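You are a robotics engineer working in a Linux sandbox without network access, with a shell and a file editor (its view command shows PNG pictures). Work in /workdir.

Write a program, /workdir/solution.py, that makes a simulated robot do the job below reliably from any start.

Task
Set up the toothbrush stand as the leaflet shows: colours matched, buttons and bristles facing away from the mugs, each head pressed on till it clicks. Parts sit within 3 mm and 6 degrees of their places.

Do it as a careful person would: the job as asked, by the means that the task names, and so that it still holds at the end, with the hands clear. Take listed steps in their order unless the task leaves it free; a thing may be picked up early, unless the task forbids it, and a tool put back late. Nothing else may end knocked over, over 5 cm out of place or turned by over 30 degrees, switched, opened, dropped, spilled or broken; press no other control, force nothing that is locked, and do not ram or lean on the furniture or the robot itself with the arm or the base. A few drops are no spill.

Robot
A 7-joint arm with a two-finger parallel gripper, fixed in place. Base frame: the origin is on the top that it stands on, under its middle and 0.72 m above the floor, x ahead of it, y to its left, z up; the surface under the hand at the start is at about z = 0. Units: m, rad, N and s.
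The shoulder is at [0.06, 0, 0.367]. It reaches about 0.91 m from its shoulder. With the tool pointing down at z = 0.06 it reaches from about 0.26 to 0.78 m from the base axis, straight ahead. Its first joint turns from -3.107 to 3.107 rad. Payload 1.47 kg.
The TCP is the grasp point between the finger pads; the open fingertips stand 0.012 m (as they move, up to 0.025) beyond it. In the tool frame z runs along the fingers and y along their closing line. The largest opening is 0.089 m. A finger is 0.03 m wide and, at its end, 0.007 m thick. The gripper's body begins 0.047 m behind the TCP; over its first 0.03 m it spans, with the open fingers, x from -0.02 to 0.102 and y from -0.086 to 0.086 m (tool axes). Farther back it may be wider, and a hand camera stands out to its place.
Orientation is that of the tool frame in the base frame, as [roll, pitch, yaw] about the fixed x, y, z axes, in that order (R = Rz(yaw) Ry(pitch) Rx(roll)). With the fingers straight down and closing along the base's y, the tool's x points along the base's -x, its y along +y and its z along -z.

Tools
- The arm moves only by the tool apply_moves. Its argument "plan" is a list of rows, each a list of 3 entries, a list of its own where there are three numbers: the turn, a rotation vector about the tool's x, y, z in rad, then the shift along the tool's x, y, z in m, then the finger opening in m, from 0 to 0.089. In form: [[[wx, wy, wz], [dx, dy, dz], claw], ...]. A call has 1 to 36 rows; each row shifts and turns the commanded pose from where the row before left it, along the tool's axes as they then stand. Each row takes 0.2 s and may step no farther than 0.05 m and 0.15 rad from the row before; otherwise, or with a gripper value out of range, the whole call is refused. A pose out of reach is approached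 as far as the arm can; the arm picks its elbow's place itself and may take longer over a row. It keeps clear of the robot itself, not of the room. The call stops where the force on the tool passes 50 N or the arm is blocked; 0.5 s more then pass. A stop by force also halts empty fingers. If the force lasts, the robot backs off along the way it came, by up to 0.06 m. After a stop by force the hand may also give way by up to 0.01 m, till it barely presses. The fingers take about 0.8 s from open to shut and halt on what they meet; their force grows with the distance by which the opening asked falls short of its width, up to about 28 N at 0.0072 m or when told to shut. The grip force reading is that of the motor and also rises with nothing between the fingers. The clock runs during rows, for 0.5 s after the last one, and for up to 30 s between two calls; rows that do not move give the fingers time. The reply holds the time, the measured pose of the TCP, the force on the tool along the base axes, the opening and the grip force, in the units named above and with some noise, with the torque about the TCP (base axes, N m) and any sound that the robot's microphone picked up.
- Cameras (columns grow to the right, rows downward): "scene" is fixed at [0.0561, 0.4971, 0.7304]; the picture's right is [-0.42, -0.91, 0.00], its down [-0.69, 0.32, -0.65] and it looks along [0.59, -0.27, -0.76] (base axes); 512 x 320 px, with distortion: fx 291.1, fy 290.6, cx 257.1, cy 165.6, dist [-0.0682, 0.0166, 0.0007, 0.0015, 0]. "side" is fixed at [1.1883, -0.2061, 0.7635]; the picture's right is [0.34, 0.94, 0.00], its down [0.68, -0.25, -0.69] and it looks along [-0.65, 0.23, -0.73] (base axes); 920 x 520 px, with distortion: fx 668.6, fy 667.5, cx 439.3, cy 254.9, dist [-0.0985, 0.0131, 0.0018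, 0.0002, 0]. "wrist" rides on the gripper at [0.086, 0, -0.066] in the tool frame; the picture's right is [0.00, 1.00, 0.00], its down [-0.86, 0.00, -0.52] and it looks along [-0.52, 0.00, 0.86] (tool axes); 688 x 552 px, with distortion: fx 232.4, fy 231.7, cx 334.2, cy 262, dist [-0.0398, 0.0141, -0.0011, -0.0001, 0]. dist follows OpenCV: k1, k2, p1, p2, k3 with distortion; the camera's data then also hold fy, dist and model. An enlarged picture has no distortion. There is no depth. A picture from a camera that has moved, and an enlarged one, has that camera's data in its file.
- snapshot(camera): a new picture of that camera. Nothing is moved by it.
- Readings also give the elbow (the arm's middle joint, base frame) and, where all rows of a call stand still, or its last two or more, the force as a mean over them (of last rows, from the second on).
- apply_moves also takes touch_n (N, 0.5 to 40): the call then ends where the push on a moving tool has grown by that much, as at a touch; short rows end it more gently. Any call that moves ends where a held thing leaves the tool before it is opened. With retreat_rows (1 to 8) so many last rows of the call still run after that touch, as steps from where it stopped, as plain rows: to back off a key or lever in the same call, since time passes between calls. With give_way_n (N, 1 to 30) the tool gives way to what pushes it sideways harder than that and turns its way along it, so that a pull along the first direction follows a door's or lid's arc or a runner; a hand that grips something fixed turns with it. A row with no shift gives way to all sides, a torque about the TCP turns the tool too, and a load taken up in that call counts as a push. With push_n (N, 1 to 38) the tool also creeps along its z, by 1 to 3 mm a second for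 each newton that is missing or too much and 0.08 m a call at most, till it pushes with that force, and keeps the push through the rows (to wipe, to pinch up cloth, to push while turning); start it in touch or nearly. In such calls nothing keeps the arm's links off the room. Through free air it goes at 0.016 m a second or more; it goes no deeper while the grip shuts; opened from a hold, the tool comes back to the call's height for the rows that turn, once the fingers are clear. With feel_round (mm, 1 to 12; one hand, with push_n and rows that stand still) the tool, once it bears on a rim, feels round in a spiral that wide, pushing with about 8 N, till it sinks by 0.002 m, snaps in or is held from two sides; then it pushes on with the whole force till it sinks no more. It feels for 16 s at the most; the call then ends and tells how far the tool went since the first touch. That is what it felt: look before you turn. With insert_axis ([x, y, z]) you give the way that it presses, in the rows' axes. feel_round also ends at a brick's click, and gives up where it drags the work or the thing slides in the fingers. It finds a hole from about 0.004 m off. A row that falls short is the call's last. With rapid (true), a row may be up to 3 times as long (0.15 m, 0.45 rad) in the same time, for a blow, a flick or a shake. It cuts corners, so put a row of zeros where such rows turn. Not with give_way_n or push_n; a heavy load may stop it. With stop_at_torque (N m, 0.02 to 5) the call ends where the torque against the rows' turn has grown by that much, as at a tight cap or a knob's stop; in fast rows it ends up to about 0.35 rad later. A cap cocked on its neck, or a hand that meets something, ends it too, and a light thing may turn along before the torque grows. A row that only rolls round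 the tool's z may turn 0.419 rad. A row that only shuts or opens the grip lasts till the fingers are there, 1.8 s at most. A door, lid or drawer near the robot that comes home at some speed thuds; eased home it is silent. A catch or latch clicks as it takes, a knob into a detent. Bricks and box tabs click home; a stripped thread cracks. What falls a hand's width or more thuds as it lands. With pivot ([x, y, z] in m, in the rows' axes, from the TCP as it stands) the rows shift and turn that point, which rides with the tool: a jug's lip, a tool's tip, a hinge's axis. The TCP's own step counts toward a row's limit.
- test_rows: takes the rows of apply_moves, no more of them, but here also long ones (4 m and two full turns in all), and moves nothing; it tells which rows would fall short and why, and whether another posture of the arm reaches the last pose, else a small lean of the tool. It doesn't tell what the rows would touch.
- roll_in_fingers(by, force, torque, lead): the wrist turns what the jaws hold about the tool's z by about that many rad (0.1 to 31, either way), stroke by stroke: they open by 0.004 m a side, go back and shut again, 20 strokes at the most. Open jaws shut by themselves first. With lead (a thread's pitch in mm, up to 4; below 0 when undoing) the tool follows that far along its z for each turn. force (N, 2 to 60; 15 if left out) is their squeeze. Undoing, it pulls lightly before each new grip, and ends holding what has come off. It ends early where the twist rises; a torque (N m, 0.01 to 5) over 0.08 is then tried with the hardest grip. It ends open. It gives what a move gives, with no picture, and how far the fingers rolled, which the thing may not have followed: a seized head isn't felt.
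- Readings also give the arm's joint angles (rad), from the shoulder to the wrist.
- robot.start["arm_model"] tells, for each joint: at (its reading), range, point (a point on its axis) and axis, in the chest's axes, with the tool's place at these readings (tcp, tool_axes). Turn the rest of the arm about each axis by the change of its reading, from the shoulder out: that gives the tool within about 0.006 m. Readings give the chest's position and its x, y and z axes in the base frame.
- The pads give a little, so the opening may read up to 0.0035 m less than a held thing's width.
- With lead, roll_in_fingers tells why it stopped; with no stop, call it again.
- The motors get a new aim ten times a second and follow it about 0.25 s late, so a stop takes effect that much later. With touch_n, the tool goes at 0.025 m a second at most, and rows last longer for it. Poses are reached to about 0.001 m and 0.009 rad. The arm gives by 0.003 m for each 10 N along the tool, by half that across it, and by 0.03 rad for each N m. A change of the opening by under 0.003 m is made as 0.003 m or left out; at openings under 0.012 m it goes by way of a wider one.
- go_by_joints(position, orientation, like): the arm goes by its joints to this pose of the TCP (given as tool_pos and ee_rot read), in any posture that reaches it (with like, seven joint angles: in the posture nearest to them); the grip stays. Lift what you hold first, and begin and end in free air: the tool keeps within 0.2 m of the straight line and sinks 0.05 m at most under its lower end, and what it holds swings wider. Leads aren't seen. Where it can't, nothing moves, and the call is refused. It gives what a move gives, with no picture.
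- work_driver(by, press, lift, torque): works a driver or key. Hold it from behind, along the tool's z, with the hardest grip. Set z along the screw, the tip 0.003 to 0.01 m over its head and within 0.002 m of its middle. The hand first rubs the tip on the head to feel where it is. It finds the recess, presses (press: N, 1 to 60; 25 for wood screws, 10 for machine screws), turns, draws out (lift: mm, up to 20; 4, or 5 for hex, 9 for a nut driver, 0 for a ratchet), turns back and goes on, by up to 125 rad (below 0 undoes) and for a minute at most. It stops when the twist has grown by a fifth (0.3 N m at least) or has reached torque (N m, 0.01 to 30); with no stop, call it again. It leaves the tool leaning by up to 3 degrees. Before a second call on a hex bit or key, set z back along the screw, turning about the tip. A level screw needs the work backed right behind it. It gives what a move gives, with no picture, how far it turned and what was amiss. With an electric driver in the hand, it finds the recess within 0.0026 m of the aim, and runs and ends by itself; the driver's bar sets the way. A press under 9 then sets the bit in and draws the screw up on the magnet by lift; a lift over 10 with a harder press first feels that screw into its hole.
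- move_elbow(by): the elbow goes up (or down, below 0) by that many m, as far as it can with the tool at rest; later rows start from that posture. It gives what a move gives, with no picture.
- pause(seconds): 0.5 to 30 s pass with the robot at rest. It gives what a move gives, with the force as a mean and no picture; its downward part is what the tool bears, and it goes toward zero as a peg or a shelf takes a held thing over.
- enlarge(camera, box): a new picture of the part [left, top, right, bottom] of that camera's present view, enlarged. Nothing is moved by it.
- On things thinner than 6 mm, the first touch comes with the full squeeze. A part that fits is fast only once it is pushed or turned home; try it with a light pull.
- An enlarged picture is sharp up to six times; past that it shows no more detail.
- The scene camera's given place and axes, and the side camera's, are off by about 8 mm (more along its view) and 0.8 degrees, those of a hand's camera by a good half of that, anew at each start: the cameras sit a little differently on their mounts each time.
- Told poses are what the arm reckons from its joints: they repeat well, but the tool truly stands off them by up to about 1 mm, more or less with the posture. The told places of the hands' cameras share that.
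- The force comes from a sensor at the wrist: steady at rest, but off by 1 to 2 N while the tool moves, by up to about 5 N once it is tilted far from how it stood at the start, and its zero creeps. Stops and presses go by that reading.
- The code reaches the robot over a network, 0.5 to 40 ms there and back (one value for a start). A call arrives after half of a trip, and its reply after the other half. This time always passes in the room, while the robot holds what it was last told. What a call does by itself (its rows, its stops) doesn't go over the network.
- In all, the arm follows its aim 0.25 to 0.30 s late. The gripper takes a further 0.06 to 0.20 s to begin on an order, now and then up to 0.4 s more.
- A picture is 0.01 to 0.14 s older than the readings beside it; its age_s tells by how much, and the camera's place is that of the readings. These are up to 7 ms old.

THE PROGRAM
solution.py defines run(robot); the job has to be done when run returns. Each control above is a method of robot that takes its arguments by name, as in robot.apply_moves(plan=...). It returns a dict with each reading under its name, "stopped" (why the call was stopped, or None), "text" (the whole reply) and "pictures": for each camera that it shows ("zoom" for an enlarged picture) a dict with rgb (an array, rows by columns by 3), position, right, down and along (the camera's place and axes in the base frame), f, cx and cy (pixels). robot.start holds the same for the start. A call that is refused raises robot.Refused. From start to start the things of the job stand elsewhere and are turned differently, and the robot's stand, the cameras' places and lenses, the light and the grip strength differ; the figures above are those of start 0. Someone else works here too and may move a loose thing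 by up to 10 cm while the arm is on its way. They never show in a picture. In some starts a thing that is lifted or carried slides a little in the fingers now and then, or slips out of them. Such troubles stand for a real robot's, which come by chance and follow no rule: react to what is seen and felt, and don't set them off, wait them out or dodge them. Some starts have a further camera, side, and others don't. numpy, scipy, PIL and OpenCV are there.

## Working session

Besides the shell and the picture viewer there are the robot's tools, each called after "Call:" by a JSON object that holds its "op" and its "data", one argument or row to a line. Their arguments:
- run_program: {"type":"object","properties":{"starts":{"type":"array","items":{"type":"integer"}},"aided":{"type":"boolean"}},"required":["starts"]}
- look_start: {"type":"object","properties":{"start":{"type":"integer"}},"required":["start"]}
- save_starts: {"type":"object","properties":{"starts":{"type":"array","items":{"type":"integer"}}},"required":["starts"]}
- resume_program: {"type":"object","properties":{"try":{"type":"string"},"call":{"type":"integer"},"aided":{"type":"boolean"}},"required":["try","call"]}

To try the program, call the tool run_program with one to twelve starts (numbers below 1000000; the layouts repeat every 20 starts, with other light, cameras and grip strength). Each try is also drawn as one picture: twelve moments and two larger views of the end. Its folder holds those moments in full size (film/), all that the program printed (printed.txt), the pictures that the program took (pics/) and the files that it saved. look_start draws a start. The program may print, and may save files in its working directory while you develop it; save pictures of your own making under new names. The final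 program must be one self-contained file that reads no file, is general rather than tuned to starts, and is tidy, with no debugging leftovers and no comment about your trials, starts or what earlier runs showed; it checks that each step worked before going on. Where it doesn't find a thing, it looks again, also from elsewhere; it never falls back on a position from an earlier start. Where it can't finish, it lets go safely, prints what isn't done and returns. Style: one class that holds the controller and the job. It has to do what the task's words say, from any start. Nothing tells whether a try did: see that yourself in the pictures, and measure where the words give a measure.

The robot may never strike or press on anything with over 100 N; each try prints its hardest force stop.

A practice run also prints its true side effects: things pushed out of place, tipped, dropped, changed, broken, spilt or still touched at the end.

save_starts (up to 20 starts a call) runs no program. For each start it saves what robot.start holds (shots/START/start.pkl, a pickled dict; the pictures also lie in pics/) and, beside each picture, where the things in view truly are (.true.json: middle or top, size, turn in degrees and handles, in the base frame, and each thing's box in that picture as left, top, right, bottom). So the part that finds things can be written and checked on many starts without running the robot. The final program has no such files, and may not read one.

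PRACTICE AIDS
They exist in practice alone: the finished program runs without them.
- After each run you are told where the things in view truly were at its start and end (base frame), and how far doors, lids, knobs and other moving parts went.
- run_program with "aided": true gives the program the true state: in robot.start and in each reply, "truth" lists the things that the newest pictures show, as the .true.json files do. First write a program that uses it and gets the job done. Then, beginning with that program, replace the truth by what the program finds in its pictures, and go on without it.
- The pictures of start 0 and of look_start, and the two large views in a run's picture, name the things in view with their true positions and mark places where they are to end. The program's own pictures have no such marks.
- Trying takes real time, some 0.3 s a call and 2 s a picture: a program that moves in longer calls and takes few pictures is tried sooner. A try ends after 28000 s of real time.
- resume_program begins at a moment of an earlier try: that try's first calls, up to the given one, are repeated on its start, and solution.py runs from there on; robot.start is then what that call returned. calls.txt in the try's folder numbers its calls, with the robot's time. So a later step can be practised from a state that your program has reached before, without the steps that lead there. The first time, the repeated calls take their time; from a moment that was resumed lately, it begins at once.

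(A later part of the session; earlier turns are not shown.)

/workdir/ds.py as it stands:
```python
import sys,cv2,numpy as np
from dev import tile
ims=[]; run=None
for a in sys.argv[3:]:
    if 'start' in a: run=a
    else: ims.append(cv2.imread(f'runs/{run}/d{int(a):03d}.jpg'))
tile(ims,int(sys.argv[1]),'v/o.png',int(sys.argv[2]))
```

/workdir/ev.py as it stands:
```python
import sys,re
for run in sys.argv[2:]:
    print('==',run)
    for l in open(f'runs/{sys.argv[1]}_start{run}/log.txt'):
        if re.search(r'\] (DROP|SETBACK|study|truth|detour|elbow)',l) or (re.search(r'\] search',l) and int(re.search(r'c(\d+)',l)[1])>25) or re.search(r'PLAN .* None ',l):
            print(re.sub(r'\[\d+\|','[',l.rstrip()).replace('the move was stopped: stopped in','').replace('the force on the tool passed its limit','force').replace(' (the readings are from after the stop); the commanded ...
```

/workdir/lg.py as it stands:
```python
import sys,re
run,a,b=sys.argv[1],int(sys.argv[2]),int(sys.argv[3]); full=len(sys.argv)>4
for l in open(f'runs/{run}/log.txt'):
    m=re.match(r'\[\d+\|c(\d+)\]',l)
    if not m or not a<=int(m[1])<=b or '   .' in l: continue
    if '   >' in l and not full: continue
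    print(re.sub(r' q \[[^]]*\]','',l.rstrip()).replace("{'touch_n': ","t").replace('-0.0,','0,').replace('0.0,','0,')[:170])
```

Call:
{"op": "run_program", "data": {
  "starts": [602,604,612,614,616,617,618,619,600,607,610,615]
}}

```text
start 602: the program ran to its end; ended at 865 s after 499 calls; force stops 1, the hardest at 50 N; side effects: none; picture: runs/028_start602/film.png
truly, at the start (base frame, m): blue tooth mug middle [0.237, -0.618, 0.044], turned 34.0 degrees; blue toothbrush handle middle [0.225, -0.07, 0.084], turned 95.0 degrees; blue marker ring middle [0.469, -0.2, 0.013], turned 63.0 degrees; pink tooth mug middle [0.456, -0.351, 0.044], turned -106.0 degrees; pink toothbrush handle middle [0.225, 0.01, 0.084], turned 107.0 degrees; pink marker ring middle [0.402, -0.452, 0.013], turned -168.0 degrees; green tooth mug middle [0.352, -0.601, 0.044], turned -24.0 degrees; green toothbrush handle middle [0.31, -0.07, 0.084], turned 104.0 degrees; green marker ring middle [0.481, -0.143, 0.013], turned -148.0 degrees; yellow tooth mug middle [0.32, -0.505, 0.044], turned 88.0 degrees; yellow toothbrush handle middle [0.31, 0.01, 0.084], turned 73.0 degrees; yellow marker ring middle [0.493, -0.284, 0.013], turned -104.0 degrees; stand-up toothpaste middle [0.382, -0.067, 0.068], turned -84.0 degrees; brush head middle [0.442, -0.589, 0.046], turned 111.0 degrees; brush head middle [0.442, -0.531, 0.046], turned 76.0 degrees; brush head middle [0.442, -0.47, 0.046], turned 104.0 degrees
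truly, at the end (base frame, m): blue tooth mug middle [0.263, -0.415, 0.062], turned 49.0 degrees; blue toothbrush handle middle [0.328, -0.416, 0.101], turned 90.0 degrees; blue marker ring middle [0.328, -0.416, 0.153], turned 56.0 degrees; pink tooth mug middle [0.263, -0.345, 0.062], turned -75.0 degrees; pink toothbrush handle middle [0.328, -0.345, 0.101], turned 90.0 degrees; pink marker ring middle [0.328, -0.345, 0.153], turned -160.0 degrees; green tooth mug middle [0.263, -0.275, 0.062], turned -39.0 degrees; green toothbrush handle middle [0.327, -0.275, 0.101], turned 90.0 degrees; green marker ring middle [0.327, -0.275, 0.153], turned -132.0 degrees; yellow tooth mug middle [0.263, -0.206, 0.062], turned 73.0 degrees; yellow toothbrush handle middle [0.328, -0.205, 0.101], turned 90.0 degrees; yellow marker ring middle [0.328, -0.204, 0.153], turned -180.0 degrees; stand-up toothpaste middle [0.269, -0.147, 0.086], turned -90.0 degrees; brush head middle [0.33, -0.416, 0.196], turned 91.0 degrees; brush head middle [0.329, -0.275, 0.196], turned 88.0 degrees; brush head middle [0.33, -0.345, 0.196], turned 90.0 degrees
The stand is set up.

start 604: the program ran to its end; ended at 899 s after 506 calls; force stops 2, the hardest at 50 N; side effects: none; picture: runs/028_start604/film.png
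truly, at the start (base frame, m): blue tooth mug middle [0.651, -0.261, 0.044], turned 136.0 degrees; blue toothbrush handle middle [0.279, 0.11, 0.084], turned 140.0 degrees; blue marker ring middle [0.567, 0.21, 0.013], turned -114.0 degrees; pink tooth mug middle [0.587, -0.198, 0.044], turned 136.0 degrees; pink toothbrush handle middle [0.223, 0.166, 0.084], turned 152.0 degrees; pink marker ring middle [0.696, -0.076, 0.013], turned 11.0 degrees; green tooth mug middle [0.709, -0.212, 0.044], turned -132.0 degrees; green toothbrush handle middle [0.339, 0.17, 0.084], turned 149.0 degrees; green marker ring middle [0.469, 0.174, 0.013], turned -144.0 degrees; yellow tooth mug middle [0.654, -0.131, 0.044], turned 133.0 degrees; yellow toothbrush handle middle [0.283, 0.226, 0.084], turned 118.0 degrees; yellow marker ring middle [0.754, -0.003, 0.013], turned -93.0 degrees; stand-up toothpaste middle [0.43, 0.359, 0.068], turned -73.0 degrees; brush head middle [0.8, -0.104, 0.046], turned 156.0 degrees; brush head middle [0.758, -0.062, 0.046], turned 121.0 degrees; brush head middle [0.715, -0.019, 0.046], turned 149.0 degrees
truly, at the end (base frame, m): blue tooth mug middle [0.55, -0.108, 0.062], turned 151.0 degrees; blue toothbrush handle middle [0.597, -0.061, 0.101], turned 135.0 degrees; blue marker ring middle [0.597, -0.061, 0.153], turned -175.0 degrees; pink tooth mug middle [0.5, -0.058, 0.062], turned 150.0 degrees; pink toothbrush handle middle [0.547, -0.011, 0.101], turned 135.0 degrees; pink marker ring middle [0.547, -0.011, 0.153], turned 11.0 degrees; green tooth mug middle [0.452, -0.007, 0.062], turned -87.0 degrees; green toothbrush handle middle [0.498, 0.038, 0.101], turned 135.0 degrees; green marker ring middle [0.498, 0.038, 0.153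], turned -155.0 degrees; yellow tooth mug middle [0.402, 0.042, 0.062], turned 163.0 degrees; yellow toothbrush handle middle [0.447, 0.088, 0.101], turned 134.0 degrees; yellow marker ring middle [0.447, 0.088, 0.153], turned -95.0 degrees; stand-up toothpaste middle [0.365, 0.088, 0.086], turned -45.0 degrees; brush head middle [0.599, -0.06, 0.196], turned 133.0 degrees; brush head middle [0.449, 0.089, 0.196], turned 134.0 degrees; brush head middle [0.499, 0.039, 0.196], turned 136.0 degrees
The stand is set up.

start 612: the program ran to its end; ended at 845 s after 489 calls; force stops 1, the hardest at 50 N; side effects: none; picture: runs/028_start612/film.png
truly, at the start (base frame, m): blue tooth mug middle [0.661, -0.313, 0.044], turned 117.0 degrees; blue toothbrush handle middle [0.315, 0.074, 0.084], turned 140.0 degrees; blue marker ring middle [0.668, 0.017, 0.013], turned 146.0 degrees; pink tooth mug middle [0.622, -0.233, 0.044], turned 136.0 degrees; pink toothbrush handle middle [0.258, 0.131, 0.084], turned 152.0 degrees; pink marker ring middle [0.653, 0.103, 0.013], turned -116.0 degrees; green tooth mug middle [0.803, -0.22, 0.044], turned -50.0 degrees; green toothbrush handle middle [0.375, 0.135, 0.084], turned 149.0 degrees; green marker ring middle [0.738, 0.026, 0.013], turned -171.0 degrees; yellow tooth mug middle [0.739, -0.156, 0.044], turned 117.0 degrees; yellow toothbrush handle middle [0.318, 0.191, 0.084], turned 118.0 degrees; yellow marker ring middle [0.583, 0.188, 0.013], turned 40.0 degrees; stand-up toothpaste middle [0.507, 0.296, 0.068], turned 19.0 degrees; brush head middle [0.835, -0.139, 0.046], turned 156.0 degrees; brush head middle [0.794, -0.098, 0.046], turned 121.0 degrees; brush head middle [0.751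, -0.055, 0.046], turned 149.0 degrees
truly, at the end (base frame, m): blue tooth mug middle [0.586, -0.143, 0.062], turned 130.0 degrees; blue toothbrush handle middle [0.631, -0.097, 0.101], turned 134.0 degrees; blue marker ring middle [0.631, -0.097, 0.153], turned 89.0 degrees; pink tooth mug middle [0.535, -0.093, 0.062], turned -179.0 degrees; pink toothbrush handle middle [0.582, -0.047, 0.101], turned 134.0 degrees; pink marker ring middle [0.582, -0.047, 0.153], turned -179.0 degrees; green tooth mug middle [0.486, -0.043, 0.062], turned -106.0 degrees; green toothbrush handle middle [0.533, 0.002, 0.101], turned 135.0 degrees; green marker ring middle [0.532, 0.002, 0.153], turned -173.0 degrees; yellow tooth mug middle [0.438, 0.006, 0.062], turned 56.0 degrees; yellow toothbrush handle middle [0.483, 0.052, 0.101], turned 135.0 degrees; yellow marker ring middle [0.482, 0.052, 0.153], turned -27.0 degrees; stand-up toothpaste middle [0.402, 0.052, 0.086], turned 135.0 degrees; brush head middle [0.633, -0.096, 0.196], turned 136.0 degrees; brush head middle [0.484, 0.053, 0.196], turned 133.0 degrees; brush head middle [0.534, 0.004, 0.196], turned 138.0 degrees
The stand is set up.

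start 614: the program ran to its end; ended at 878 s after 525 calls; force stops 1, the hardest at 50 N; side effects: none; picture: runs/028_start614/film.png
truly, at the start (base frame, m): blue tooth mug middle [0.655, -0.283, 0.044], turned 166.0 degrees; blue toothbrush handle middle [0.244, 0.074, 0.084], turned 140.0 degrees; blue marker ring middle [0.584, 0.023, 0.013], turned 129.0 degrees; pink tooth mug middle [0.552, -0.233, 0.044], turned 136.0 degrees; pink toothbrush handle middle [0.187, 0.131, 0.084], turned 152.0 degrees; pink marker ring middle [0.483, 0.21, 0.013], turned 11.0 degrees; green tooth mug middle [0.715, -0.213, 0.044], turned -99.0 degrees; green toothbrush handle middle [0.304, 0.134, 0.084], turned 149.0 degrees; green marker ring middle [0.584, 0.084, 0.013], turned 29.0 degrees; yellow tooth mug middle [0.619, -0.166, 0.044], turned 133.0 degrees; yellow toothbrush handle middle [0.247, 0.191, 0.084], turned 118.0 degrees; yellow marker ring middle [0.424, 0.132, 0.013], turned -52.0 degrees; stand-up toothpaste middle [0.445, 0.268, 0.068], turned -42.0 degrees; brush head middle [0.765, -0.139, 0.046], turned 156.0 degrees; brush head middle [0.723, -0.098, 0.046], turned 121.0 degrees; brush head middle [0.68, -0.055, 0.046], turned 149.0 degrees
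truly, at the end (base frame, m): blue tooth mug middle [0.516, -0.143, 0.062], turned -179.0 degrees; blue toothbrush handle middle [0.56, -0.096, 0.101], turned 134.0 degrees; blue marker ring middle [0.56, -0.095, 0.153], turned 66.0 degrees; pink tooth mug middle [0.465, -0.093, 0.062], turned 166.0 degrees; pink toothbrush handle middle [0.511, -0.047, 0.101], turned 135.0 degrees; pink marker ring middle [0.511, -0.047, 0.153], turned -21.0 degrees; green tooth mug middle [0.415, -0.043, 0.062], turned -24.0 degrees; green toothbrush handle middle [0.462, 0.003, 0.101], turned 135.0 degrees; green marker ring middle [0.461, 0.003, 0.153], turned 74.0 degrees; yellow tooth mug middle [0.366, 0.006, 0.062], turned -151.0 degrees; yellow toothbrush handle middle [0.412, 0.052, 0.101], turned 134.0 degrees; yellow marker ring middle [0.412, 0.053, 0.153], turned -52.0 degrees; stand-up toothpaste middle [0.33, 0.052, 0.086], turned -45.0 degrees; brush head middle [0.562, -0.095, 0.196], turned 135.0 degrees; brush head middle [0.414, 0.054, 0.196], turned 133.0 degrees; brush head middle [0.463, 0.004, 0.196], turned 136.0 degrees
The stand is set up.

start 616: the program ran to its end; ended at 1192 s after 499 calls; force stops 1, the hardest at 50 N; side effects: none; picture: runs/028_start616/film.png
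truly, at the start (base frame, m): blue tooth mug middle [0.71, -0.305, 0.044], turned -104.0 degrees; blue toothbrush handle middle [0.315, 0.074, 0.084], turned 140.0 degrees; blue marker ring middle [0.506, 0.166, 0.013], turned -160.0 degrees; pink tooth mug middle [0.622, -0.233, 0.044], turned 136.0 degrees; pink toothbrush handle middle [0.258, 0.131, 0.084], turned 152.0 degrees; pink marker ring middle [0.801, -0.029, 0.013], turned 24.0 degrees; green tooth mug middle [0.789, -0.193, 0.044], turned 154.0 degrees; green toothbrush handle middle [0.375, 0.135, 0.084], turned 149.0 degrees; green marker ring middle [0.66, 0.121, 0.013], turned -5.0 degrees; yellow tooth mug middle [0.689, -0.166, 0.044], turned 133.0 degrees; yellow toothbrush handle middle [0.318, 0.191, 0.084], turned 118.0 degrees; yellow marker ring middle [0.6, 0.153, 0.013], turned 18.0 degrees; stand-up toothpaste middle [0.452, 0.211, 0.068], turned 49.0 degrees; brush head middle [0.835, -0.139, 0.046], turned 156.0 degrees; brush head middle [0.794, -0.098, 0.046], turned 121.0 degrees; brush head middle [0.751, -0.055, 0.046], turned 149.0 degrees
truly, at the end (base frame, m): blue tooth mug middle [0.585, -0.143, 0.062], turned -89.0 degrees; blue toothbrush handle middle [0.39, 0.117, 0.022], turned 117.0 degrees; blue marker ring middle [0.506, 0.166, 0.013], turned -160.0 degrees; pink tooth mug middle [0.537, -0.093, 0.062], turned 151.0 degrees; pink toothbrush handle middle [0.582, -0.047, 0.101], turned 135.0 degrees; pink marker ring middle [0.581, -0.047, 0.153], turned 4.0 degrees; green tooth mug middle [0.487, -0.043, 0.062], turned 98.0 degrees; green toothbrush handle middle [0.532, 0.002, 0.101], turned 135.0 degrees; green marker ring middle [0.532, 0.003, 0.153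], turned -38.0 degrees; yellow tooth mug middle [0.437, 0.006, 0.062], turned 148.0 degrees; yellow toothbrush handle middle [0.484, 0.052, 0.101], turned 135.0 degrees; yellow marker ring middle [0.484, 0.052, 0.153], turned -11.0 degrees; stand-up toothpaste middle [0.401, 0.052, 0.086], turned 135.0 degrees; brush head middle [0.485, 0.053, 0.196], turned 134.0 degrees; brush head middle [0.534, 0.004, 0.196], turned 134.0 degrees; brush head middle [0.583, -0.046, 0.196], turned 138.0 degrees
the blue handle slipped out of the fingers
the pink ring is not seen as it should be in the fingers
the pink ring is not where it was
Not done: blue handle, blue ring, head

start 617: the program ran to its end; ended at 1013 s after 586 calls; force stops 0; side effects: none; picture: runs/028_start617/film.png
truly, at the start (base frame, m): blue tooth mug middle [0.686, -0.297, 0.044], turned 136.0 degrees; blue toothbrush handle middle [0.315, 0.074, 0.084], turned 140.0 degrees; blue marker ring middle [0.515, 0.11, 0.013], turned -18.0 degrees; pink tooth mug middle [0.711, -0.144, 0.044], turned -43.0 degrees; pink toothbrush handle middle [0.258, 0.131, 0.084], turned 152.0 degrees; pink marker ring middle [0.596, 0.176, 0.013], turned -21.0 degrees; green tooth mug middle [0.809, -0.193, 0.044], turned 134.0 degrees; green toothbrush handle middle [0.375, 0.135, 0.084], turned 149.0 degrees; green marker ring middle [0.664, -0.05, 0.013], turned 32.0 degrees; yellow tooth mug middle [0.67, 0.077, 0.044], turned 49.0 degrees; yellow toothbrush handle middle [0.318, 0.191, 0.084], turned 118.0 degrees; yellow marker ring middle [0.545, 0.077, 0.013], turned -92.0 degrees; stand-up toothpaste middle [0.443, 0.271, 0.068], turned 49.0 degrees; brush head middle [0.835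, -0.139, 0.046], turned 156.0 degrees; brush head middle [0.794, -0.098, 0.046], turned 121.0 degrees; brush head middle [0.751, -0.055, 0.046], turned 149.0 degrees
truly, at the end (base frame, m): blue tooth mug middle [0.586, -0.143, 0.062], turned 151.0 degrees; blue toothbrush handle middle [0.631, -0.096, 0.101], turned 135.0 degrees; blue marker ring middle [0.631, -0.096, 0.153], turned -29.0 degrees; pink tooth mug middle [0.537, -0.094, 0.062], turned -44.0 degrees; pink toothbrush handle middle [0.583, -0.047, 0.101], turned 135.0 degrees; pink marker ring middle [0.583, -0.047, 0.153], turned -50.0 degrees; green tooth mug middle [0.486, -0.044, 0.062], turned -106.0 degrees; green toothbrush handle middle [0.533, 0.003, 0.101], turned 135.0 degrees; green marker ring middle [0.533, 0.003, 0.153], turned 30.0 degrees; yellow tooth mug middle [0.437, 0.006, 0.062], turned 49.0 degrees; yellow toothbrush handle middle [0.484, 0.052, 0.101], turned 135.0 degrees; yellow marker ring middle [0.483, 0.052, 0.153], turned -92.0 degrees; stand-up toothpaste middle [0.4, 0.052, 0.086], turned 135.0 degrees; brush head middle [0.633, -0.095, 0.196], turned 137.0 degrees; brush head middle [0.485, 0.054, 0.196], turned 134.0 degrees; brush head middle [0.534, 0.004, 0.196], turned 138.0 degrees
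the green mug is not where it was
the pink ring slipped out of the fingers
The stand is set up.

start 618: the program ran to its end; ended at 1025 s after 567 calls; force stops 0; side effects: none; picture: runs/028_start618/film.png
truly, at the start (base frame, m): blue tooth mug middle [0.717, 0.088, 0.044], turned 90.0 degrees; blue toothbrush handle middle [0.27, 0.125, 0.084], turned -175.0 degrees; blue marker ring middle [0.54, 0.335, 0.013], turned -106.0 degrees; pink tooth mug middle [0.546, 0.394, 0.044], turned 82.0 degrees; pink toothbrush handle middle [0.19, 0.125, 0.084], turned -163.0 degrees; pink marker ring middle [0.443, 0.287, 0.013], turned -88.0 degrees; green tooth mug middle [0.726, 0.41, 0.044], turned -54.0 degrees; green toothbrush handle middle [0.27, 0.21, 0.084], turned -166.0 degrees; green marker ring middle [0.492, 0.286, 0.013], turned 162.0 degrees; yellow tooth mug middle [0.738, 0.225, 0.044], turned -39.0 degrees; yellow toothbrush handle middle [0.19, 0.21, 0.084], turned 163.0 degrees; yellow marker ring middle [0.629, 0.295, 0.013], turned -51.0 degrees; stand-up toothpaste middle [0.278, 0.316, 0.068], turned 56.0 degrees; brush head middle [0.789, 0.342, 0.046], turned -159.0 degrees; brush head middle [0.73, 0.342, 0.046], turned 166.0 degrees; brush head middle [0.67, 0.342, 0.046], turned -166.0 degrees
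truly, at the end (base frame, m): blue tooth mug middle [0.615, 0.163, 0.062], turned 105.0 degrees; blue toothbrush handle middle [0.615, 0.227, 0.101], turned -179.0 degrees; blue marker ring middle [0.616, 0.227, 0.153], turned -17.0 degrees; pink tooth mug middle [0.545, 0.162, 0.062], turned -8.0 degrees; pink toothbrush handle middle [0.545, 0.228, 0.101], turned 179.0 degrees; pink marker ring middle [0.544, 0.228, 0.153], turned -93.0 degrees; green tooth mug middle [0.475, 0.163, 0.062], turned 36.0 degrees; green toothbrush handle middle [0.475, 0.227, 0.101], turned -180.0 degrees; green marker ring middle [0.476, 0.227, 0.153], turned 169.0 degrees; yellow tooth mug middle [0.405, 0.163, 0.062], turned -130.0 degrees; yellow toothbrush handle middle [0.405, 0.228, 0.101], turned 180.0 degrees; yellow marker ring middle [0.405, 0.228, 0.153], turned -55.0 degrees; stand-up toothpaste middle [0.347, 0.169, 0.086], turned -1.0 degrees; brush head middle [0.545, 0.23, 0.196], turned 177.0 degrees; brush head middle [0.405, 0.23, 0.196], turned 179.0 degrees; brush head middle [0.615, 0.229, 0.196], turned -178.0 degrees
the pink handle did not stay in its place
The stand is set up.

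start 619: the program ran to its end; ended at 888 s after 508 calls; force stops 0; side effects: none; picture: runs/028_start619/film.png
truly, at the start (base frame, m): blue tooth mug middle [0.626, -0.28, 0.044], turned -39.0 degrees; blue toothbrush handle middle [0.244, 0.074, 0.084], turned 140.0 degrees; blue marker ring middle [0.492, 0.091, 0.013], turned 101.0 degrees; pink tooth mug middle [0.552, -0.233, 0.044], turned 136.0 degrees; pink toothbrush handle middle [0.187, 0.131, 0.084], turned 152.0 degrees; pink marker ring middle [0.67, 0.03, 0.013], turned -97.0 degrees; green tooth mug middle [0.682, -0.23, 0.044], turned 129.0 degrees; green toothbrush handle middle [0.304, 0.134, 0.084], turned 149.0 degrees; green marker ring middle [0.59, 0.12, 0.013], turned -116.0 degrees; yellow tooth mug middle [0.619, -0.166, 0.044], turned 133.0 degrees; yellow toothbrush handle middle [0.247, 0.191, 0.084], turned 118.0 degrees; yellow marker ring middle [0.594, -0.039, 0.013], turned -67.0 degrees; stand-up toothpaste middle [0.499, 0.232, 0.068], turned -116.0 degrees; brush head middle [0.765, -0.139, 0.046], turned 156.0 degrees; brush head middle [0.723, -0.098, 0.046], turned 121.0 degrees; brush head middle [0.68, -0.055, 0.046], turned 149.0 degrees
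truly, at the end (base frame, m): blue tooth mug middle [0.515, -0.142, 0.062], turned -24.0 degrees; blue toothbrush handle middle [0.561, -0.096, 0.101], turned 135.0 degrees; blue marker ring middle [0.561, -0.096, 0.153], turned 101.0 degrees; pink tooth mug middle [0.465, -0.093, 0.062], turned 165.0 degrees; pink toothbrush handle middle [0.511, -0.048, 0.101], turned 135.0 degrees; pink marker ring middle [0.511, -0.047, 0.153], turned -125.0 degrees; green tooth mug middle [0.415, -0.044, 0.062], turned 144.0 degrees; green toothbrush handle middle [0.462, 0.003, 0.101], turned 135.0 degrees; green marker ring middle [0.462, 0.002, 0.153], turned -177.0 degrees; yellow tooth mug middle [0.366, 0.006, 0.062], turned 74.0 degrees; yellow toothbrush handle middle [0.412, 0.051, 0.101], turned 136.0 degrees; yellow marker ring middle [0.412, 0.051, 0.153], turned -49.0 degrees; stand-up toothpaste middle [0.33, 0.052, 0.086], turned -45.0 degrees; brush head middle [0.562, -0.095, 0.196], turned 134.0 degrees; brush head middle [0.463, 0.004, 0.196], turned 134.0 degrees; brush head middle [0.512, -0.046, 0.196], turned 137.0 degrees
The stand is set up.

start 600: the program ran to its end; ended at 847 s after 485 calls; force stops 0; side effects: none; picture: runs/028_start600/film.png
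truly, at the start (base frame, m): blue tooth mug middle [0.651, -0.332, 0.044], turned 136.0 degrees; blue toothbrush handle middle [0.279, 0.039, 0.084], turned 140.0 degrees; blue marker ring middle [0.605, -0.025, 0.013], turned 52.0 degrees; pink tooth mug middle [0.587, -0.268, 0.044], turned 136.0 degrees; pink toothbrush handle middle [0.223, 0.096, 0.084], turned 152.0 degrees; pink marker ring middle [0.751, -0.205, 0.013], turned 86.0 degrees; green tooth mug middle [0.718, -0.283, 0.044], turned 10.0 degrees; green toothbrush handle middle [0.339, 0.099, 0.084], turned 149.0 degrees; green marker ring middle [0.57, 0.013, 0.013], turned -138.0 degrees; yellow tooth mug middle [0.654, -0.201, 0.044], turned 133.0 degrees; yellow toothbrush handle middle [0.283, 0.156, 0.084], turned 118.0 degrees; yellow marker ring middle [0.595, 0.113, 0.013], turned -14.0 degrees; stand-up toothpaste middle [0.563, 0.171, 0.068], turned -18.0 degrees; brush head middle [0.8, -0.175, 0.046], turned 156.0 degrees; brush head middle [0.758, -0.133, 0.046], turned 121.0 degrees; brush head middle [0.715, -0.09, 0.046], turned 149.0 degrees
truly, at the end (base frame, m): blue tooth mug middle [0.55, -0.178, 0.062], turned 150.0 degrees; blue toothbrush handle middle [0.596, -0.133, 0.102], turned 134.0 degrees; blue marker ring middle [0.596, -0.132, 0.153], turned 79.0 degrees; pink tooth mug middle [0.5, -0.128, 0.062], turned 165.0 degrees; pink toothbrush handle middle [0.547, -0.082, 0.102], turned 135.0 degrees; pink marker ring middle [0.546, -0.082, 0.153], turned 102.0 degrees; green tooth mug middle [0.452, -0.079, 0.062], turned 130.0 degrees; green toothbrush handle middle [0.497, -0.034, 0.102], turned 135.0 degrees; green marker ring middle [0.496, -0.034, 0.153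], turned -166.0 degrees; yellow tooth mug middle [0.401, -0.029, 0.062], turned 164.0 degrees; yellow toothbrush handle middle [0.447, 0.017, 0.102], turned 135.0 degrees; yellow marker ring middle [0.447, 0.017, 0.153], turned -89.0 degrees; stand-up toothpaste middle [0.366, 0.017, 0.086], turned 135.0 degrees; brush head middle [0.597, -0.131, 0.196], turned 133.0 degrees; brush head middle [0.448, 0.018, 0.196], turned 133.0 degrees; brush head middle [0.498, -0.032, 0.196], turned 136.0 degrees
The stand is set up.

start 607: the program ran to its end; ended at 876 s after 498 calls; force stops 1, the hardest at 50 N; side effects: none; picture: runs/028_start607/film.png
truly, at the start (base frame, m): blue tooth mug middle [0.623, -0.346, 0.044], turned -34.0 degrees; blue toothbrush handle middle [0.279, 0.039, 0.084], turned 140.0 degrees; blue marker ring middle [0.669, 0.027, 0.013], turned -14.0 degrees; pink tooth mug middle [0.587, -0.268, 0.044], turned 136.0 degrees; pink toothbrush handle middle [0.223, 0.096, 0.084], turned 152.0 degrees; pink marker ring middle [0.548, 0.135, 0.013], turned -160.0 degrees; green tooth mug middle [0.754, -0.24, 0.044], turned -94.0 degrees; green toothbrush handle middle [0.339, 0.099, 0.084], turned 149.0 degrees; green marker ring middle [0.506, 0.033, 0.013], turned 107.0 degrees; yellow tooth mug middle [0.654, -0.201, 0.044], turned 133.0 degrees; yellow toothbrush handle middle [0.283, 0.156, 0.084], turned 118.0 degrees; yellow marker ring middle [0.493, 0.147, 0.013], turned -29.0 degrees; stand-up toothpaste middle [0.358, 0.183, 0.068], turned 132.0 degrees; brush head middle [0.8, -0.175, 0.046], turned 156.0 degrees; brush head middle [0.758, -0.133, 0.046], turned 121.0 degrees; brush head middle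 [0.715, -0.09, 0.046], turned 149.0 degrees
truly, at the end (base frame, m): blue tooth mug middle [0.551, -0.178, 0.062], turned -18.0 degrees; blue toothbrush handle middle [0.596, -0.131, 0.101], turned 135.0 degrees; blue marker ring middle [0.596, -0.131, 0.153], turned -74.0 degrees; pink tooth mug middle [0.501, -0.128, 0.062], turned 165.0 degrees; pink toothbrush handle middle [0.546, -0.082, 0.101], turned 134.0 degrees; pink marker ring middle [0.546, -0.083, 0.153], turned -175.0 degrees; green tooth mug middle [0.451, -0.079, 0.062], turned -4.0 degrees; green toothbrush handle middle [0.497, -0.034, 0.101], turned 135.0 degrees; green marker ring middle [0.497, -0.034, 0.153], turned 107.0 degrees; yellow tooth mug middle [0.401, -0.03, 0.062], turned 89.0 degrees; yellow toothbrush handle middle [0.448, 0.017, 0.101], turned 135.0 degrees; yellow marker ring middle [0.449, 0.017, 0.153], turned -42.0 degrees; stand-up toothpaste middle [0.366, 0.016, 0.086], turned 135.0 degrees; brush head middle [0.597, -0.13, 0.196], turned 134.0 degrees; brush head middle [0.45, 0.018, 0.196], turned 133.0 degrees; brush head middle [0.498, -0.032, 0.196], turned 136.0 degrees
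The stand is set up.

start 610: the program ran to its end; ended at 889 s after 500 calls; force stops 0; side effects: none; picture: runs/028_start610/film.png
truly, at the start (base frame, m): blue tooth mug middle [0.378, -0.609, 0.044], turned -89.0 degrees; blue toothbrush handle middle [0.225, -0.07, 0.084], turned 95.0 degrees; blue marker ring middle [0.393, -0.234, 0.013], turned -98.0 degrees; pink tooth mug middle [0.21, -0.524, 0.044], turned 144.0 degrees; pink toothbrush handle middle [0.225, 0.01, 0.084], turned 107.0 degrees; pink marker ring middle [0.384, -0.405, 0.013], turned 135.0 degrees; green tooth mug middle [0.519, -0.494, 0.044], turned 62.0 degrees; green toothbrush handle middle [0.31, -0.07, 0.084], turned 104.0 degrees; green marker ring middle [0.411, -0.134, 0.013], turned 138.0 degrees; yellow tooth mug middle [0.308, -0.526, 0.044], turned 85.0 degrees; yellow toothbrush handle middle [0.31, 0.01, 0.084], turned 73.0 degrees; yellow marker ring middle [0.494, -0.374, 0.013], turned 40.0 degrees; stand-up toothpaste middle [0.495, -0.052, 0.068], turned 117.0 degrees; brush head middle [0.442, -0.589, 0.046], turned 111.0 degrees; brush head middle [0.442, -0.531, 0.046], turned 76.0 degrees; brush head middle [0.442, -0.47, 0.046], turned 104.0 degrees
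truly, at the end (base frame, m): blue tooth mug middle [0.263, -0.415, 0.062], turned -89.0 degrees; blue toothbrush handle middle [0.328, -0.415, 0.101], turned 90.0 degrees; blue marker ring middle [0.328, -0.416, 0.153], turned -112.0 degrees; pink tooth mug middle [0.264, -0.345, 0.062], turned -142.0 degrees; pink toothbrush handle middle [0.328, -0.344, 0.101], turned 90.0 degrees; pink marker ring middle [0.328, -0.344, 0.153], turned 130.0 degrees; green tooth mug middle [0.263, -0.274, 0.062], turned -28.0 degrees; green toothbrush handle middle [0.328, -0.275, 0.101], turned 89.0 degrees; green marker ring middle [0.327, -0.275, 0.153], turned 124.0 degrees; yellow tooth mug middle [0.263, -0.204, 0.062], turned 100.0 degrees; yellow toothbrush handle middle [0.328, -0.204, 0.101], turned 90.0 degrees; yellow marker ring middle [0.328, -0.204, 0.153], turned 55.0 degrees; stand-up toothpaste middle [0.27, -0.148, 0.086], turned 90.0 degrees; brush head middle [0.33, -0.415, 0.196], turned 91.0 degrees; brush head middle [0.33, -0.275, 0.196], turned 89.0 degrees; brush head middle [0.33, -0.344, 0.196], turned 91.0 degrees
The stand is set up.

start 615: the program ran to its end; ended at 962 s after 547 calls; force stops 1, the hardest at 50 N; side effects: none; picture: runs/028_start615/film.png
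truly, at the start (base frame, m): blue tooth mug middle [0.649, -0.43, 0.044], turned 174.0 degrees; blue toothbrush handle middle [0.279, -0.032, 0.084], turned 140.0 degrees; blue marker ring middle [0.525, -0.044, 0.013], turned 55.0 degrees; pink tooth mug middle [0.587, -0.339, 0.044], turned 136.0 degrees; pink toothbrush handle middle [0.223, 0.025, 0.084], turned 152.0 degrees; pink marker ring middle [0.638, -0.104, 0.013], turned -104.0 degrees; green tooth mug middle [0.748, -0.096, 0.044], turned 129.0 degrees; green toothbrush handle middle [0.339, 0.028, 0.084], turned 149.0 degrees; green marker ring middle [0.654, -0.056, 0.013], turned 84.0 degrees; yellow tooth mug middle [0.654, -0.272, 0.044], turned 133.0 degrees; yellow toothbrush handle middle [0.283, 0.085, 0.084], turned 118.0 degrees; yellow marker ring middle [0.619, 0.006, 0.013], turned -138.0 degrees; stand-up toothpaste middle [0.574, 0.089, 0.068], turned 115.0 degrees; brush head middle [0.8, -0.245, 0.046], turned 156.0 degrees; brush head middle [0.758, -0.204, 0.046], turned 121.0 degrees; brush head middle [0.715, -0.161, 0.046], turned 149.0 degrees
truly, at the end (base frame, m): blue tooth mug middle [0.55, -0.248, 0.062], turned 130.0 degrees; blue toothbrush handle middle [0.596, -0.203, 0.101], turned 135.0 degrees; blue marker ring middle [0.595, -0.203, 0.153], turned 41.0 degrees; pink tooth mug middle [0.502, -0.199, 0.062], turned 150.0 degrees; pink toothbrush handle middle [0.547, -0.154, 0.101], turned 135.0 degrees; pink marker ring middle [0.546, -0.154, 0.153], turned -45.0 degrees; green tooth mug middle [0.452, -0.149, 0.062], turned -176.0 degrees; green toothbrush handle middle [0.497, -0.105, 0.101], turned 135.0 degrees; green marker ring middle [0.497, -0.104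, 0.153], turned 68.0 degrees; yellow tooth mug middle [0.402, -0.1, 0.062], turned 89.0 degrees; yellow toothbrush handle middle [0.448, -0.054, 0.101], turned 136.0 degrees; yellow marker ring middle [0.448, -0.054, 0.153], turned -93.0 degrees; stand-up toothpaste middle [0.365, -0.054, 0.086], turned 135.0 degrees; brush head middle [0.597, -0.202, 0.196], turned 136.0 degrees; brush head middle [0.45, -0.053, 0.196], turned 134.0 degrees; brush head middle [0.498, -0.103, 0.196], turned 136.0 degrees
the yellow mug slipped out of the fingers
The stand is set up.
```

```bash
cd /workdir && python ev.py 028 616 617 618 615 | cut -c1-170; ls runs/028_start616/film
```

```text
== 616
[c136] SETBACK the blue handle slipped out of the fingers
[c154] search blue handle None 1.55 (322.4,81.1,20.0) yaw 103.5 tilt 89.9
[c162] study blue handle 1.21 (324.0,82.3,20.7) yaw 154.8 tilt 90.0 lowest 0.006670183106676447
[c162] search green handle None 1.71 (372.8,138.5,8.0) yaw 140.9 tilt 0.0
[c282] SETBACK the pink ring is not seen as it should be in the fingers
[c303] search pink ring None 1.63 (633.3,78.5,8.0) yaw -0.0 tilt 0.0
[c306] SETBACK the pink ring is not where it was
[c324] search pink ring None 1.79 (644.0,-4.3,8.0) yaw -0.0 tilt 0.0
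== 617
[c89] SETBACK the green mug is not where it was
[c106] search green mug None 1.85 (740.5,-203.2,8.0) yaw -0.0 tilt 0.0
[c267] SETBACK the pink ring slipped out of the fingers
[c285] search pink ring None 1.6 (637.6,103.0,8.0) yaw -0.0 tilt 0.0
== 618
[c426] elbow 0.1078219844711551
[c429] SETBACK the pink handle did not stay in its place
[c450] search pink handle pink 1.27 (544.2,227.8,25.6) yaw -179.6 tilt 0.2
[c450] search head None 1.26 (547.8,381.2,8.0) yaw 160.7 tilt 0.0
== 615
[c52] SETBACK the yellow mug slipped out of the fingers
[c70] search yellow mug None 1.92 (660.3,-272.3,8.0) yaw -0.0 tilt 0.0
00_0s.png
01_30s.png
02_92s.png
03_120s.png
04_159s.png
05_202s.png
06_279s.png
07_409s.png
08_523s.png
09_684s.png
10_982s.png
11_1192s.png
```

View /workdir/runs/028_start616/film.png

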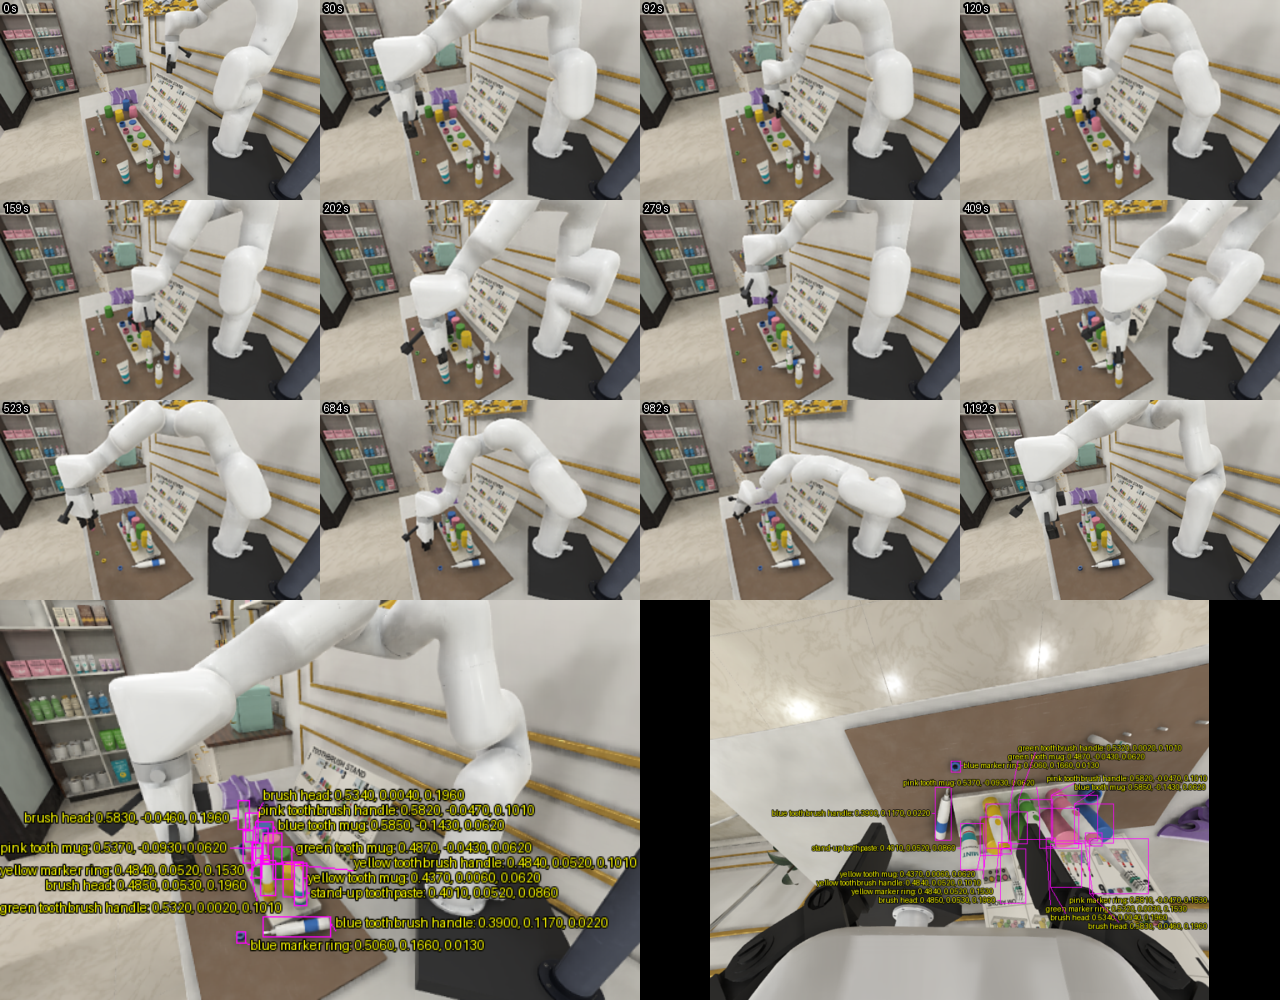

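```bash
cd /workdir && cat rp.py; python lg.py 028_start616 125 168 | grep -v "still there" | cut -c1-170; cat t36.py | head -60
```

```text
import json,glob,time,sys,pickle,os,re,functools
_src=''.join(open(f).read()+'\n' for f in sorted(glob.glob('/workdir/src/[a-z]_*.py')))
exec(compile(_src,'src','exec'))
np.set_printoptions(precision=4,suppress=True,linewidth=170)
QUIET=[True]
def dbg(*a):
    if not QUIET[0]: print(*a)
def dbg2(*a):
    if QUIET[0] is None: print('  .',*a)
def dbg_draw(*a,**k): pass
def dbg_view(*a): pass
def dbg_reply(*a): pass
def dbg_diff(a,b): return f"d{((a[:3,3]-b[:3,3])*1e3).round(1).tolist()} r{(turn_between(b,a)/DEG).round(1).tolist()}"
def dbg_grasp(g): return f"lean {-np.arcsin(g[2,0]):.1f} heading {(np.arctan2(g[1,1],g[0,1])/DEG-90)%360:.0f}"
def show(p): return 'None' if p is None else f"({p[0,3]*1e3:.1f},{p[1,3]*1e3:.1f},{p[2,3]*1e3:.1f}) yaw {yaw_of(p)/DEG:.1f} tilt {tilt_of(p)/DEG:.1f}"
@functools.lru_cache(None)
def states(run):
    out={}; f=open(f'/workdir/runs/{run}/states.pkl','rb')
    files=[x for x in sorted(glob.glob(f'/workdir/runs/{run}/pics/*.png'),key=lambda x:int(os.path.basename(x).split('_')[0])) if '/000_' not in x]
    while True:
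        try: r=pickle.load(f)
        except EOFError: break
        if r['k']<len(files): r['file']=files[r['k']]; out[r['n']]=r
    return out
def loadpic(f):
    d=json.load(open(f[:-3]+'json')); d['rgb']=cv2.imread(f)[:,:,::-1].copy(); return d
@functools.lru_cache(None)
def white_run(run): return next(iter(states(run).values()))['white']
def state(run,n):
    r=states(run)[n]; j=ToothbrushStand.__new__(ToothbrushStand)
    j.tool,j.mount,j.correction,j.white,j.opening,j.in_hand=r['tool'],r['mount'],r['cor'],white_run(run),r['opening'],r['in_hand']
    j.mat=8*MM; j.grip=0; j.reply={'gripper_force':28,'stopped':None}; j.clutter=np.empty((0,3))
    j.stand=new_thing('stand',COLOURS,r['stand']); j.things=[]
    for k,c,p,s,d in r['things']:
        t=new_thing(k,c,p); t.seat,t.done=s,d; j.things.append(t)
    j.surveyed=r['stand']; j.mistaken=[]; j.floor=np.empty((0,3)); j.held=None if r['held'] is None else j.things[r['held']]
    v=make_view(loadpic(r['file']),j.white); v.pose=v.told@j.correction; v.n=n
    v.hand=[SimpleNamespace(pose=j.tool,shape=hand_shape(round(j.opening,3)))]
    j.look=lambda at=None: v
    return j,v
def loglines(run,word):
    for l in open(f'/workdir/runs/{run}/log.txt'):
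        m=re.match(r'\[\d+\|c(\d+)\] '+word+r' (.*)',l)
        if m: yield int(m[1]),m[2]
def rgb_of(view): return (cv2.cvtColor(view.lab,cv2.COLOR_Lab2BGR)*255).clip(0,255).astype(np.uint8)
def overlay(view,things,others=(),flip=True,text='',im=None,col=(0,0,255)):
    im=rgb_of(view) if im is None else im
    for t in things:
        l=outline(view,t,[o for o in others if o is not t],count=150)
        for p in l.pixels: cv2.circle(im,tuple(np.round(p*16).astype(int)),10,col,-1,cv2.LINE_AA,4)
    im=im[::-1,::-1].copy() if flip else im
    if text: cv2.putText(im,text,(4,22),0,0.8,(0,255,255),2)
    return im
def tile(ims,cols,out='v/o.png',w=None):
    if w: ims=[cv2.resize(i,(w,int(i.shape[0]*w/i.shape[1])),interpolation=cv2.INTER_AREA) for i in ims]
    H=max(i.shape[0] for i in ims); W=max(i.shape[1] for i in ims); ims=[np.pad(i,((0,H-i.shape[0]),(0,W-i.shape[1]),(0,0))) for i in ims]
    while len(ims)%cols: ims.append(np.zeros_like(ims[0]))
    cv2.imwrite(out,np.vstack([np.hstack(ims[i:i+cols]) for i in range(0,len(ims),cols)]))
[229|c125] placed tube [1.3, 1.24, 1.23] 1.3 (402.2,52.0,26.3) yaw 135.7 tilt 0.2 d[1.0, -0.9, 0.1] r[0, 0.2, 0.5]
[229|c125] RESULT tube cup
[229|c125] PLAN blue handle blue 0.1 lean 0.1 heading 90 (632.3,-94.8,26.2) yaw 135.2 tilt 0.0
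[238|c129] sight blue handle 1.64 (315.5,74.8,8.0) yaw 140.1 tilt 0.0 d[0.3, 1.8, -0.0] r[0, 0, -0.8]
[245|c132] sight blue handle 1.46 (316.0,75.5,8.0) yaw 139.6 tilt 0.0 d[0.5, 0.6, -0.0] r[0, 0, -0.5]
[248|c135] load blue handle 1.54 1.54 (315.3,75.1,29.6) yaw 139.9 tilt 0.4 change d[-0.7, -0.1, 0.4] r[-0.3, -0.2, -0.3]
[249|c136] SETBACK the blue handle slipped out of the fingers
[283|c154] stand 0.9854616915923838
[283|c154] search blue handle None 1.55 (322.4,81.1,20.0) yaw 103.5 tilt 89.9
[330|c162] study blue handle 1.21 (324.0,82.3,20.7) yaw 154.8 tilt 90.0 lowest 0.006670183106676447
[330|c162] search green handle None 1.71 (372.8,138.5,8.0) yaw 140.9 tilt 0.0
[330|c162] PLAN pink handle pink 0.1 lean 0.1 heading 80 (583.1,-47.3,26.0) yaw 135.4 tilt 0.0
[358|c165] sight pink handle 1.62 (259.1,131.5,8.0) yaw 152.2 tilt 0.0 d[0.6, 2.3, -0.0] r[0, 0, -0.4]
[364|c168] sight pink handle 1.47 (259.5,132.0,8.0) yaw 152.1 tilt 0.0 d[0.4, 0.5, -0.0] r[0, 0, -0.1]
# lying mugs at given stand-frame places
from dry import *
rng=np.random.default_rng(int(sys.argv[1]))
for trial in range(int(sys.argv[2])):
    s=int(rng.integers(20)); j=job(s)
    mugs=[x for x in j.things if x.kind=='mug']; k=int(rng.integers(4))
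    for t in mugs[:k]: t.seat=t.colour; t.pose=j.seat_pose('mug',t.seat); t.done=True
    t=mugs[k]; mode=int(sys.argv[3]) if len(sys.argv)>3 else trial%3
    for _ in range(2000):
        if mode==0: spot=carry(j.stand.pose,(rng.uniform(-0.47,-0.36),rng.uniform(-0.15,0.1),0))*[1,1,0]; yaw=rng.uniform(0,6.28)
        elif mode==1: spot=carry(j.stand.pose,(rng.uniform(-0.14,0.18),rng.choice([-0.025-0.0275,0.101+0.0275]),-0.018)); yaw=yaw_of(j.stand.pose)+rng.choice([0,np.pi])+np.pi/2
        else: spot=carry(j.stand.pose,(-0.145-0.0275,rng.uniform(-0.02,0.1),-0.018)); yaw=yaw_of(j.stand.pose)+rng.choice([0,np.pi])
        ax=turn(UP*yaw)@turn([np.pi/2+0.055,0,0])
        rest=frame(ax,-ax@UP*HEIGHT['mug']/2); rest=raised(rest,-lowest(t.shape,rest)); pose=shifted(rest,spot)
        if distance_to(t.shape,carry(inverse(pose),j.obstacles(t)))>-0.001: break
    else: continue
    t.pose=pose
    for x in j.things:
        if x.kind!='mug': x.tries=TRIES-1 if 0 else 0
    t0=time.time(); out=play(j,True,most=3) if j.plan_rescue(t) or mode else ['NO PLAN']
    print(s,'mode',mode,(carry(inverse(j.stand.pose),spot)[:2]*1e3).round(),'r %.2f'%np.hypot(*spot[:2]),'axis-az %.0f'%(wrap(np.arctan2(*pose[1::-1,2])-j.azimuth(pose))/DEG),f'{time.time()-t0:.0f}s',' | '.join(o for o in out if 'LEFT' not in o)[:200],flush=True)
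```

```bash
cd /workdir && ls runs/028_start616/d15*.jpg runs/028_start616/d16*.jpg; python ds.py 2 700 028_start616 $(ls runs/028_start616/ | grep -E '^d1(5[5-9]|6[0-2])' | sed 's/d//;s/.jpg//')
```

```text
runs/028_start616/d156.jpg
runs/028_start616/d158.jpg
runs/028_start616/d160.jpg
runs/028_start616/d162.jpg
runs/028_start616/d165.jpg
runs/028_start616/d168.jpg
```

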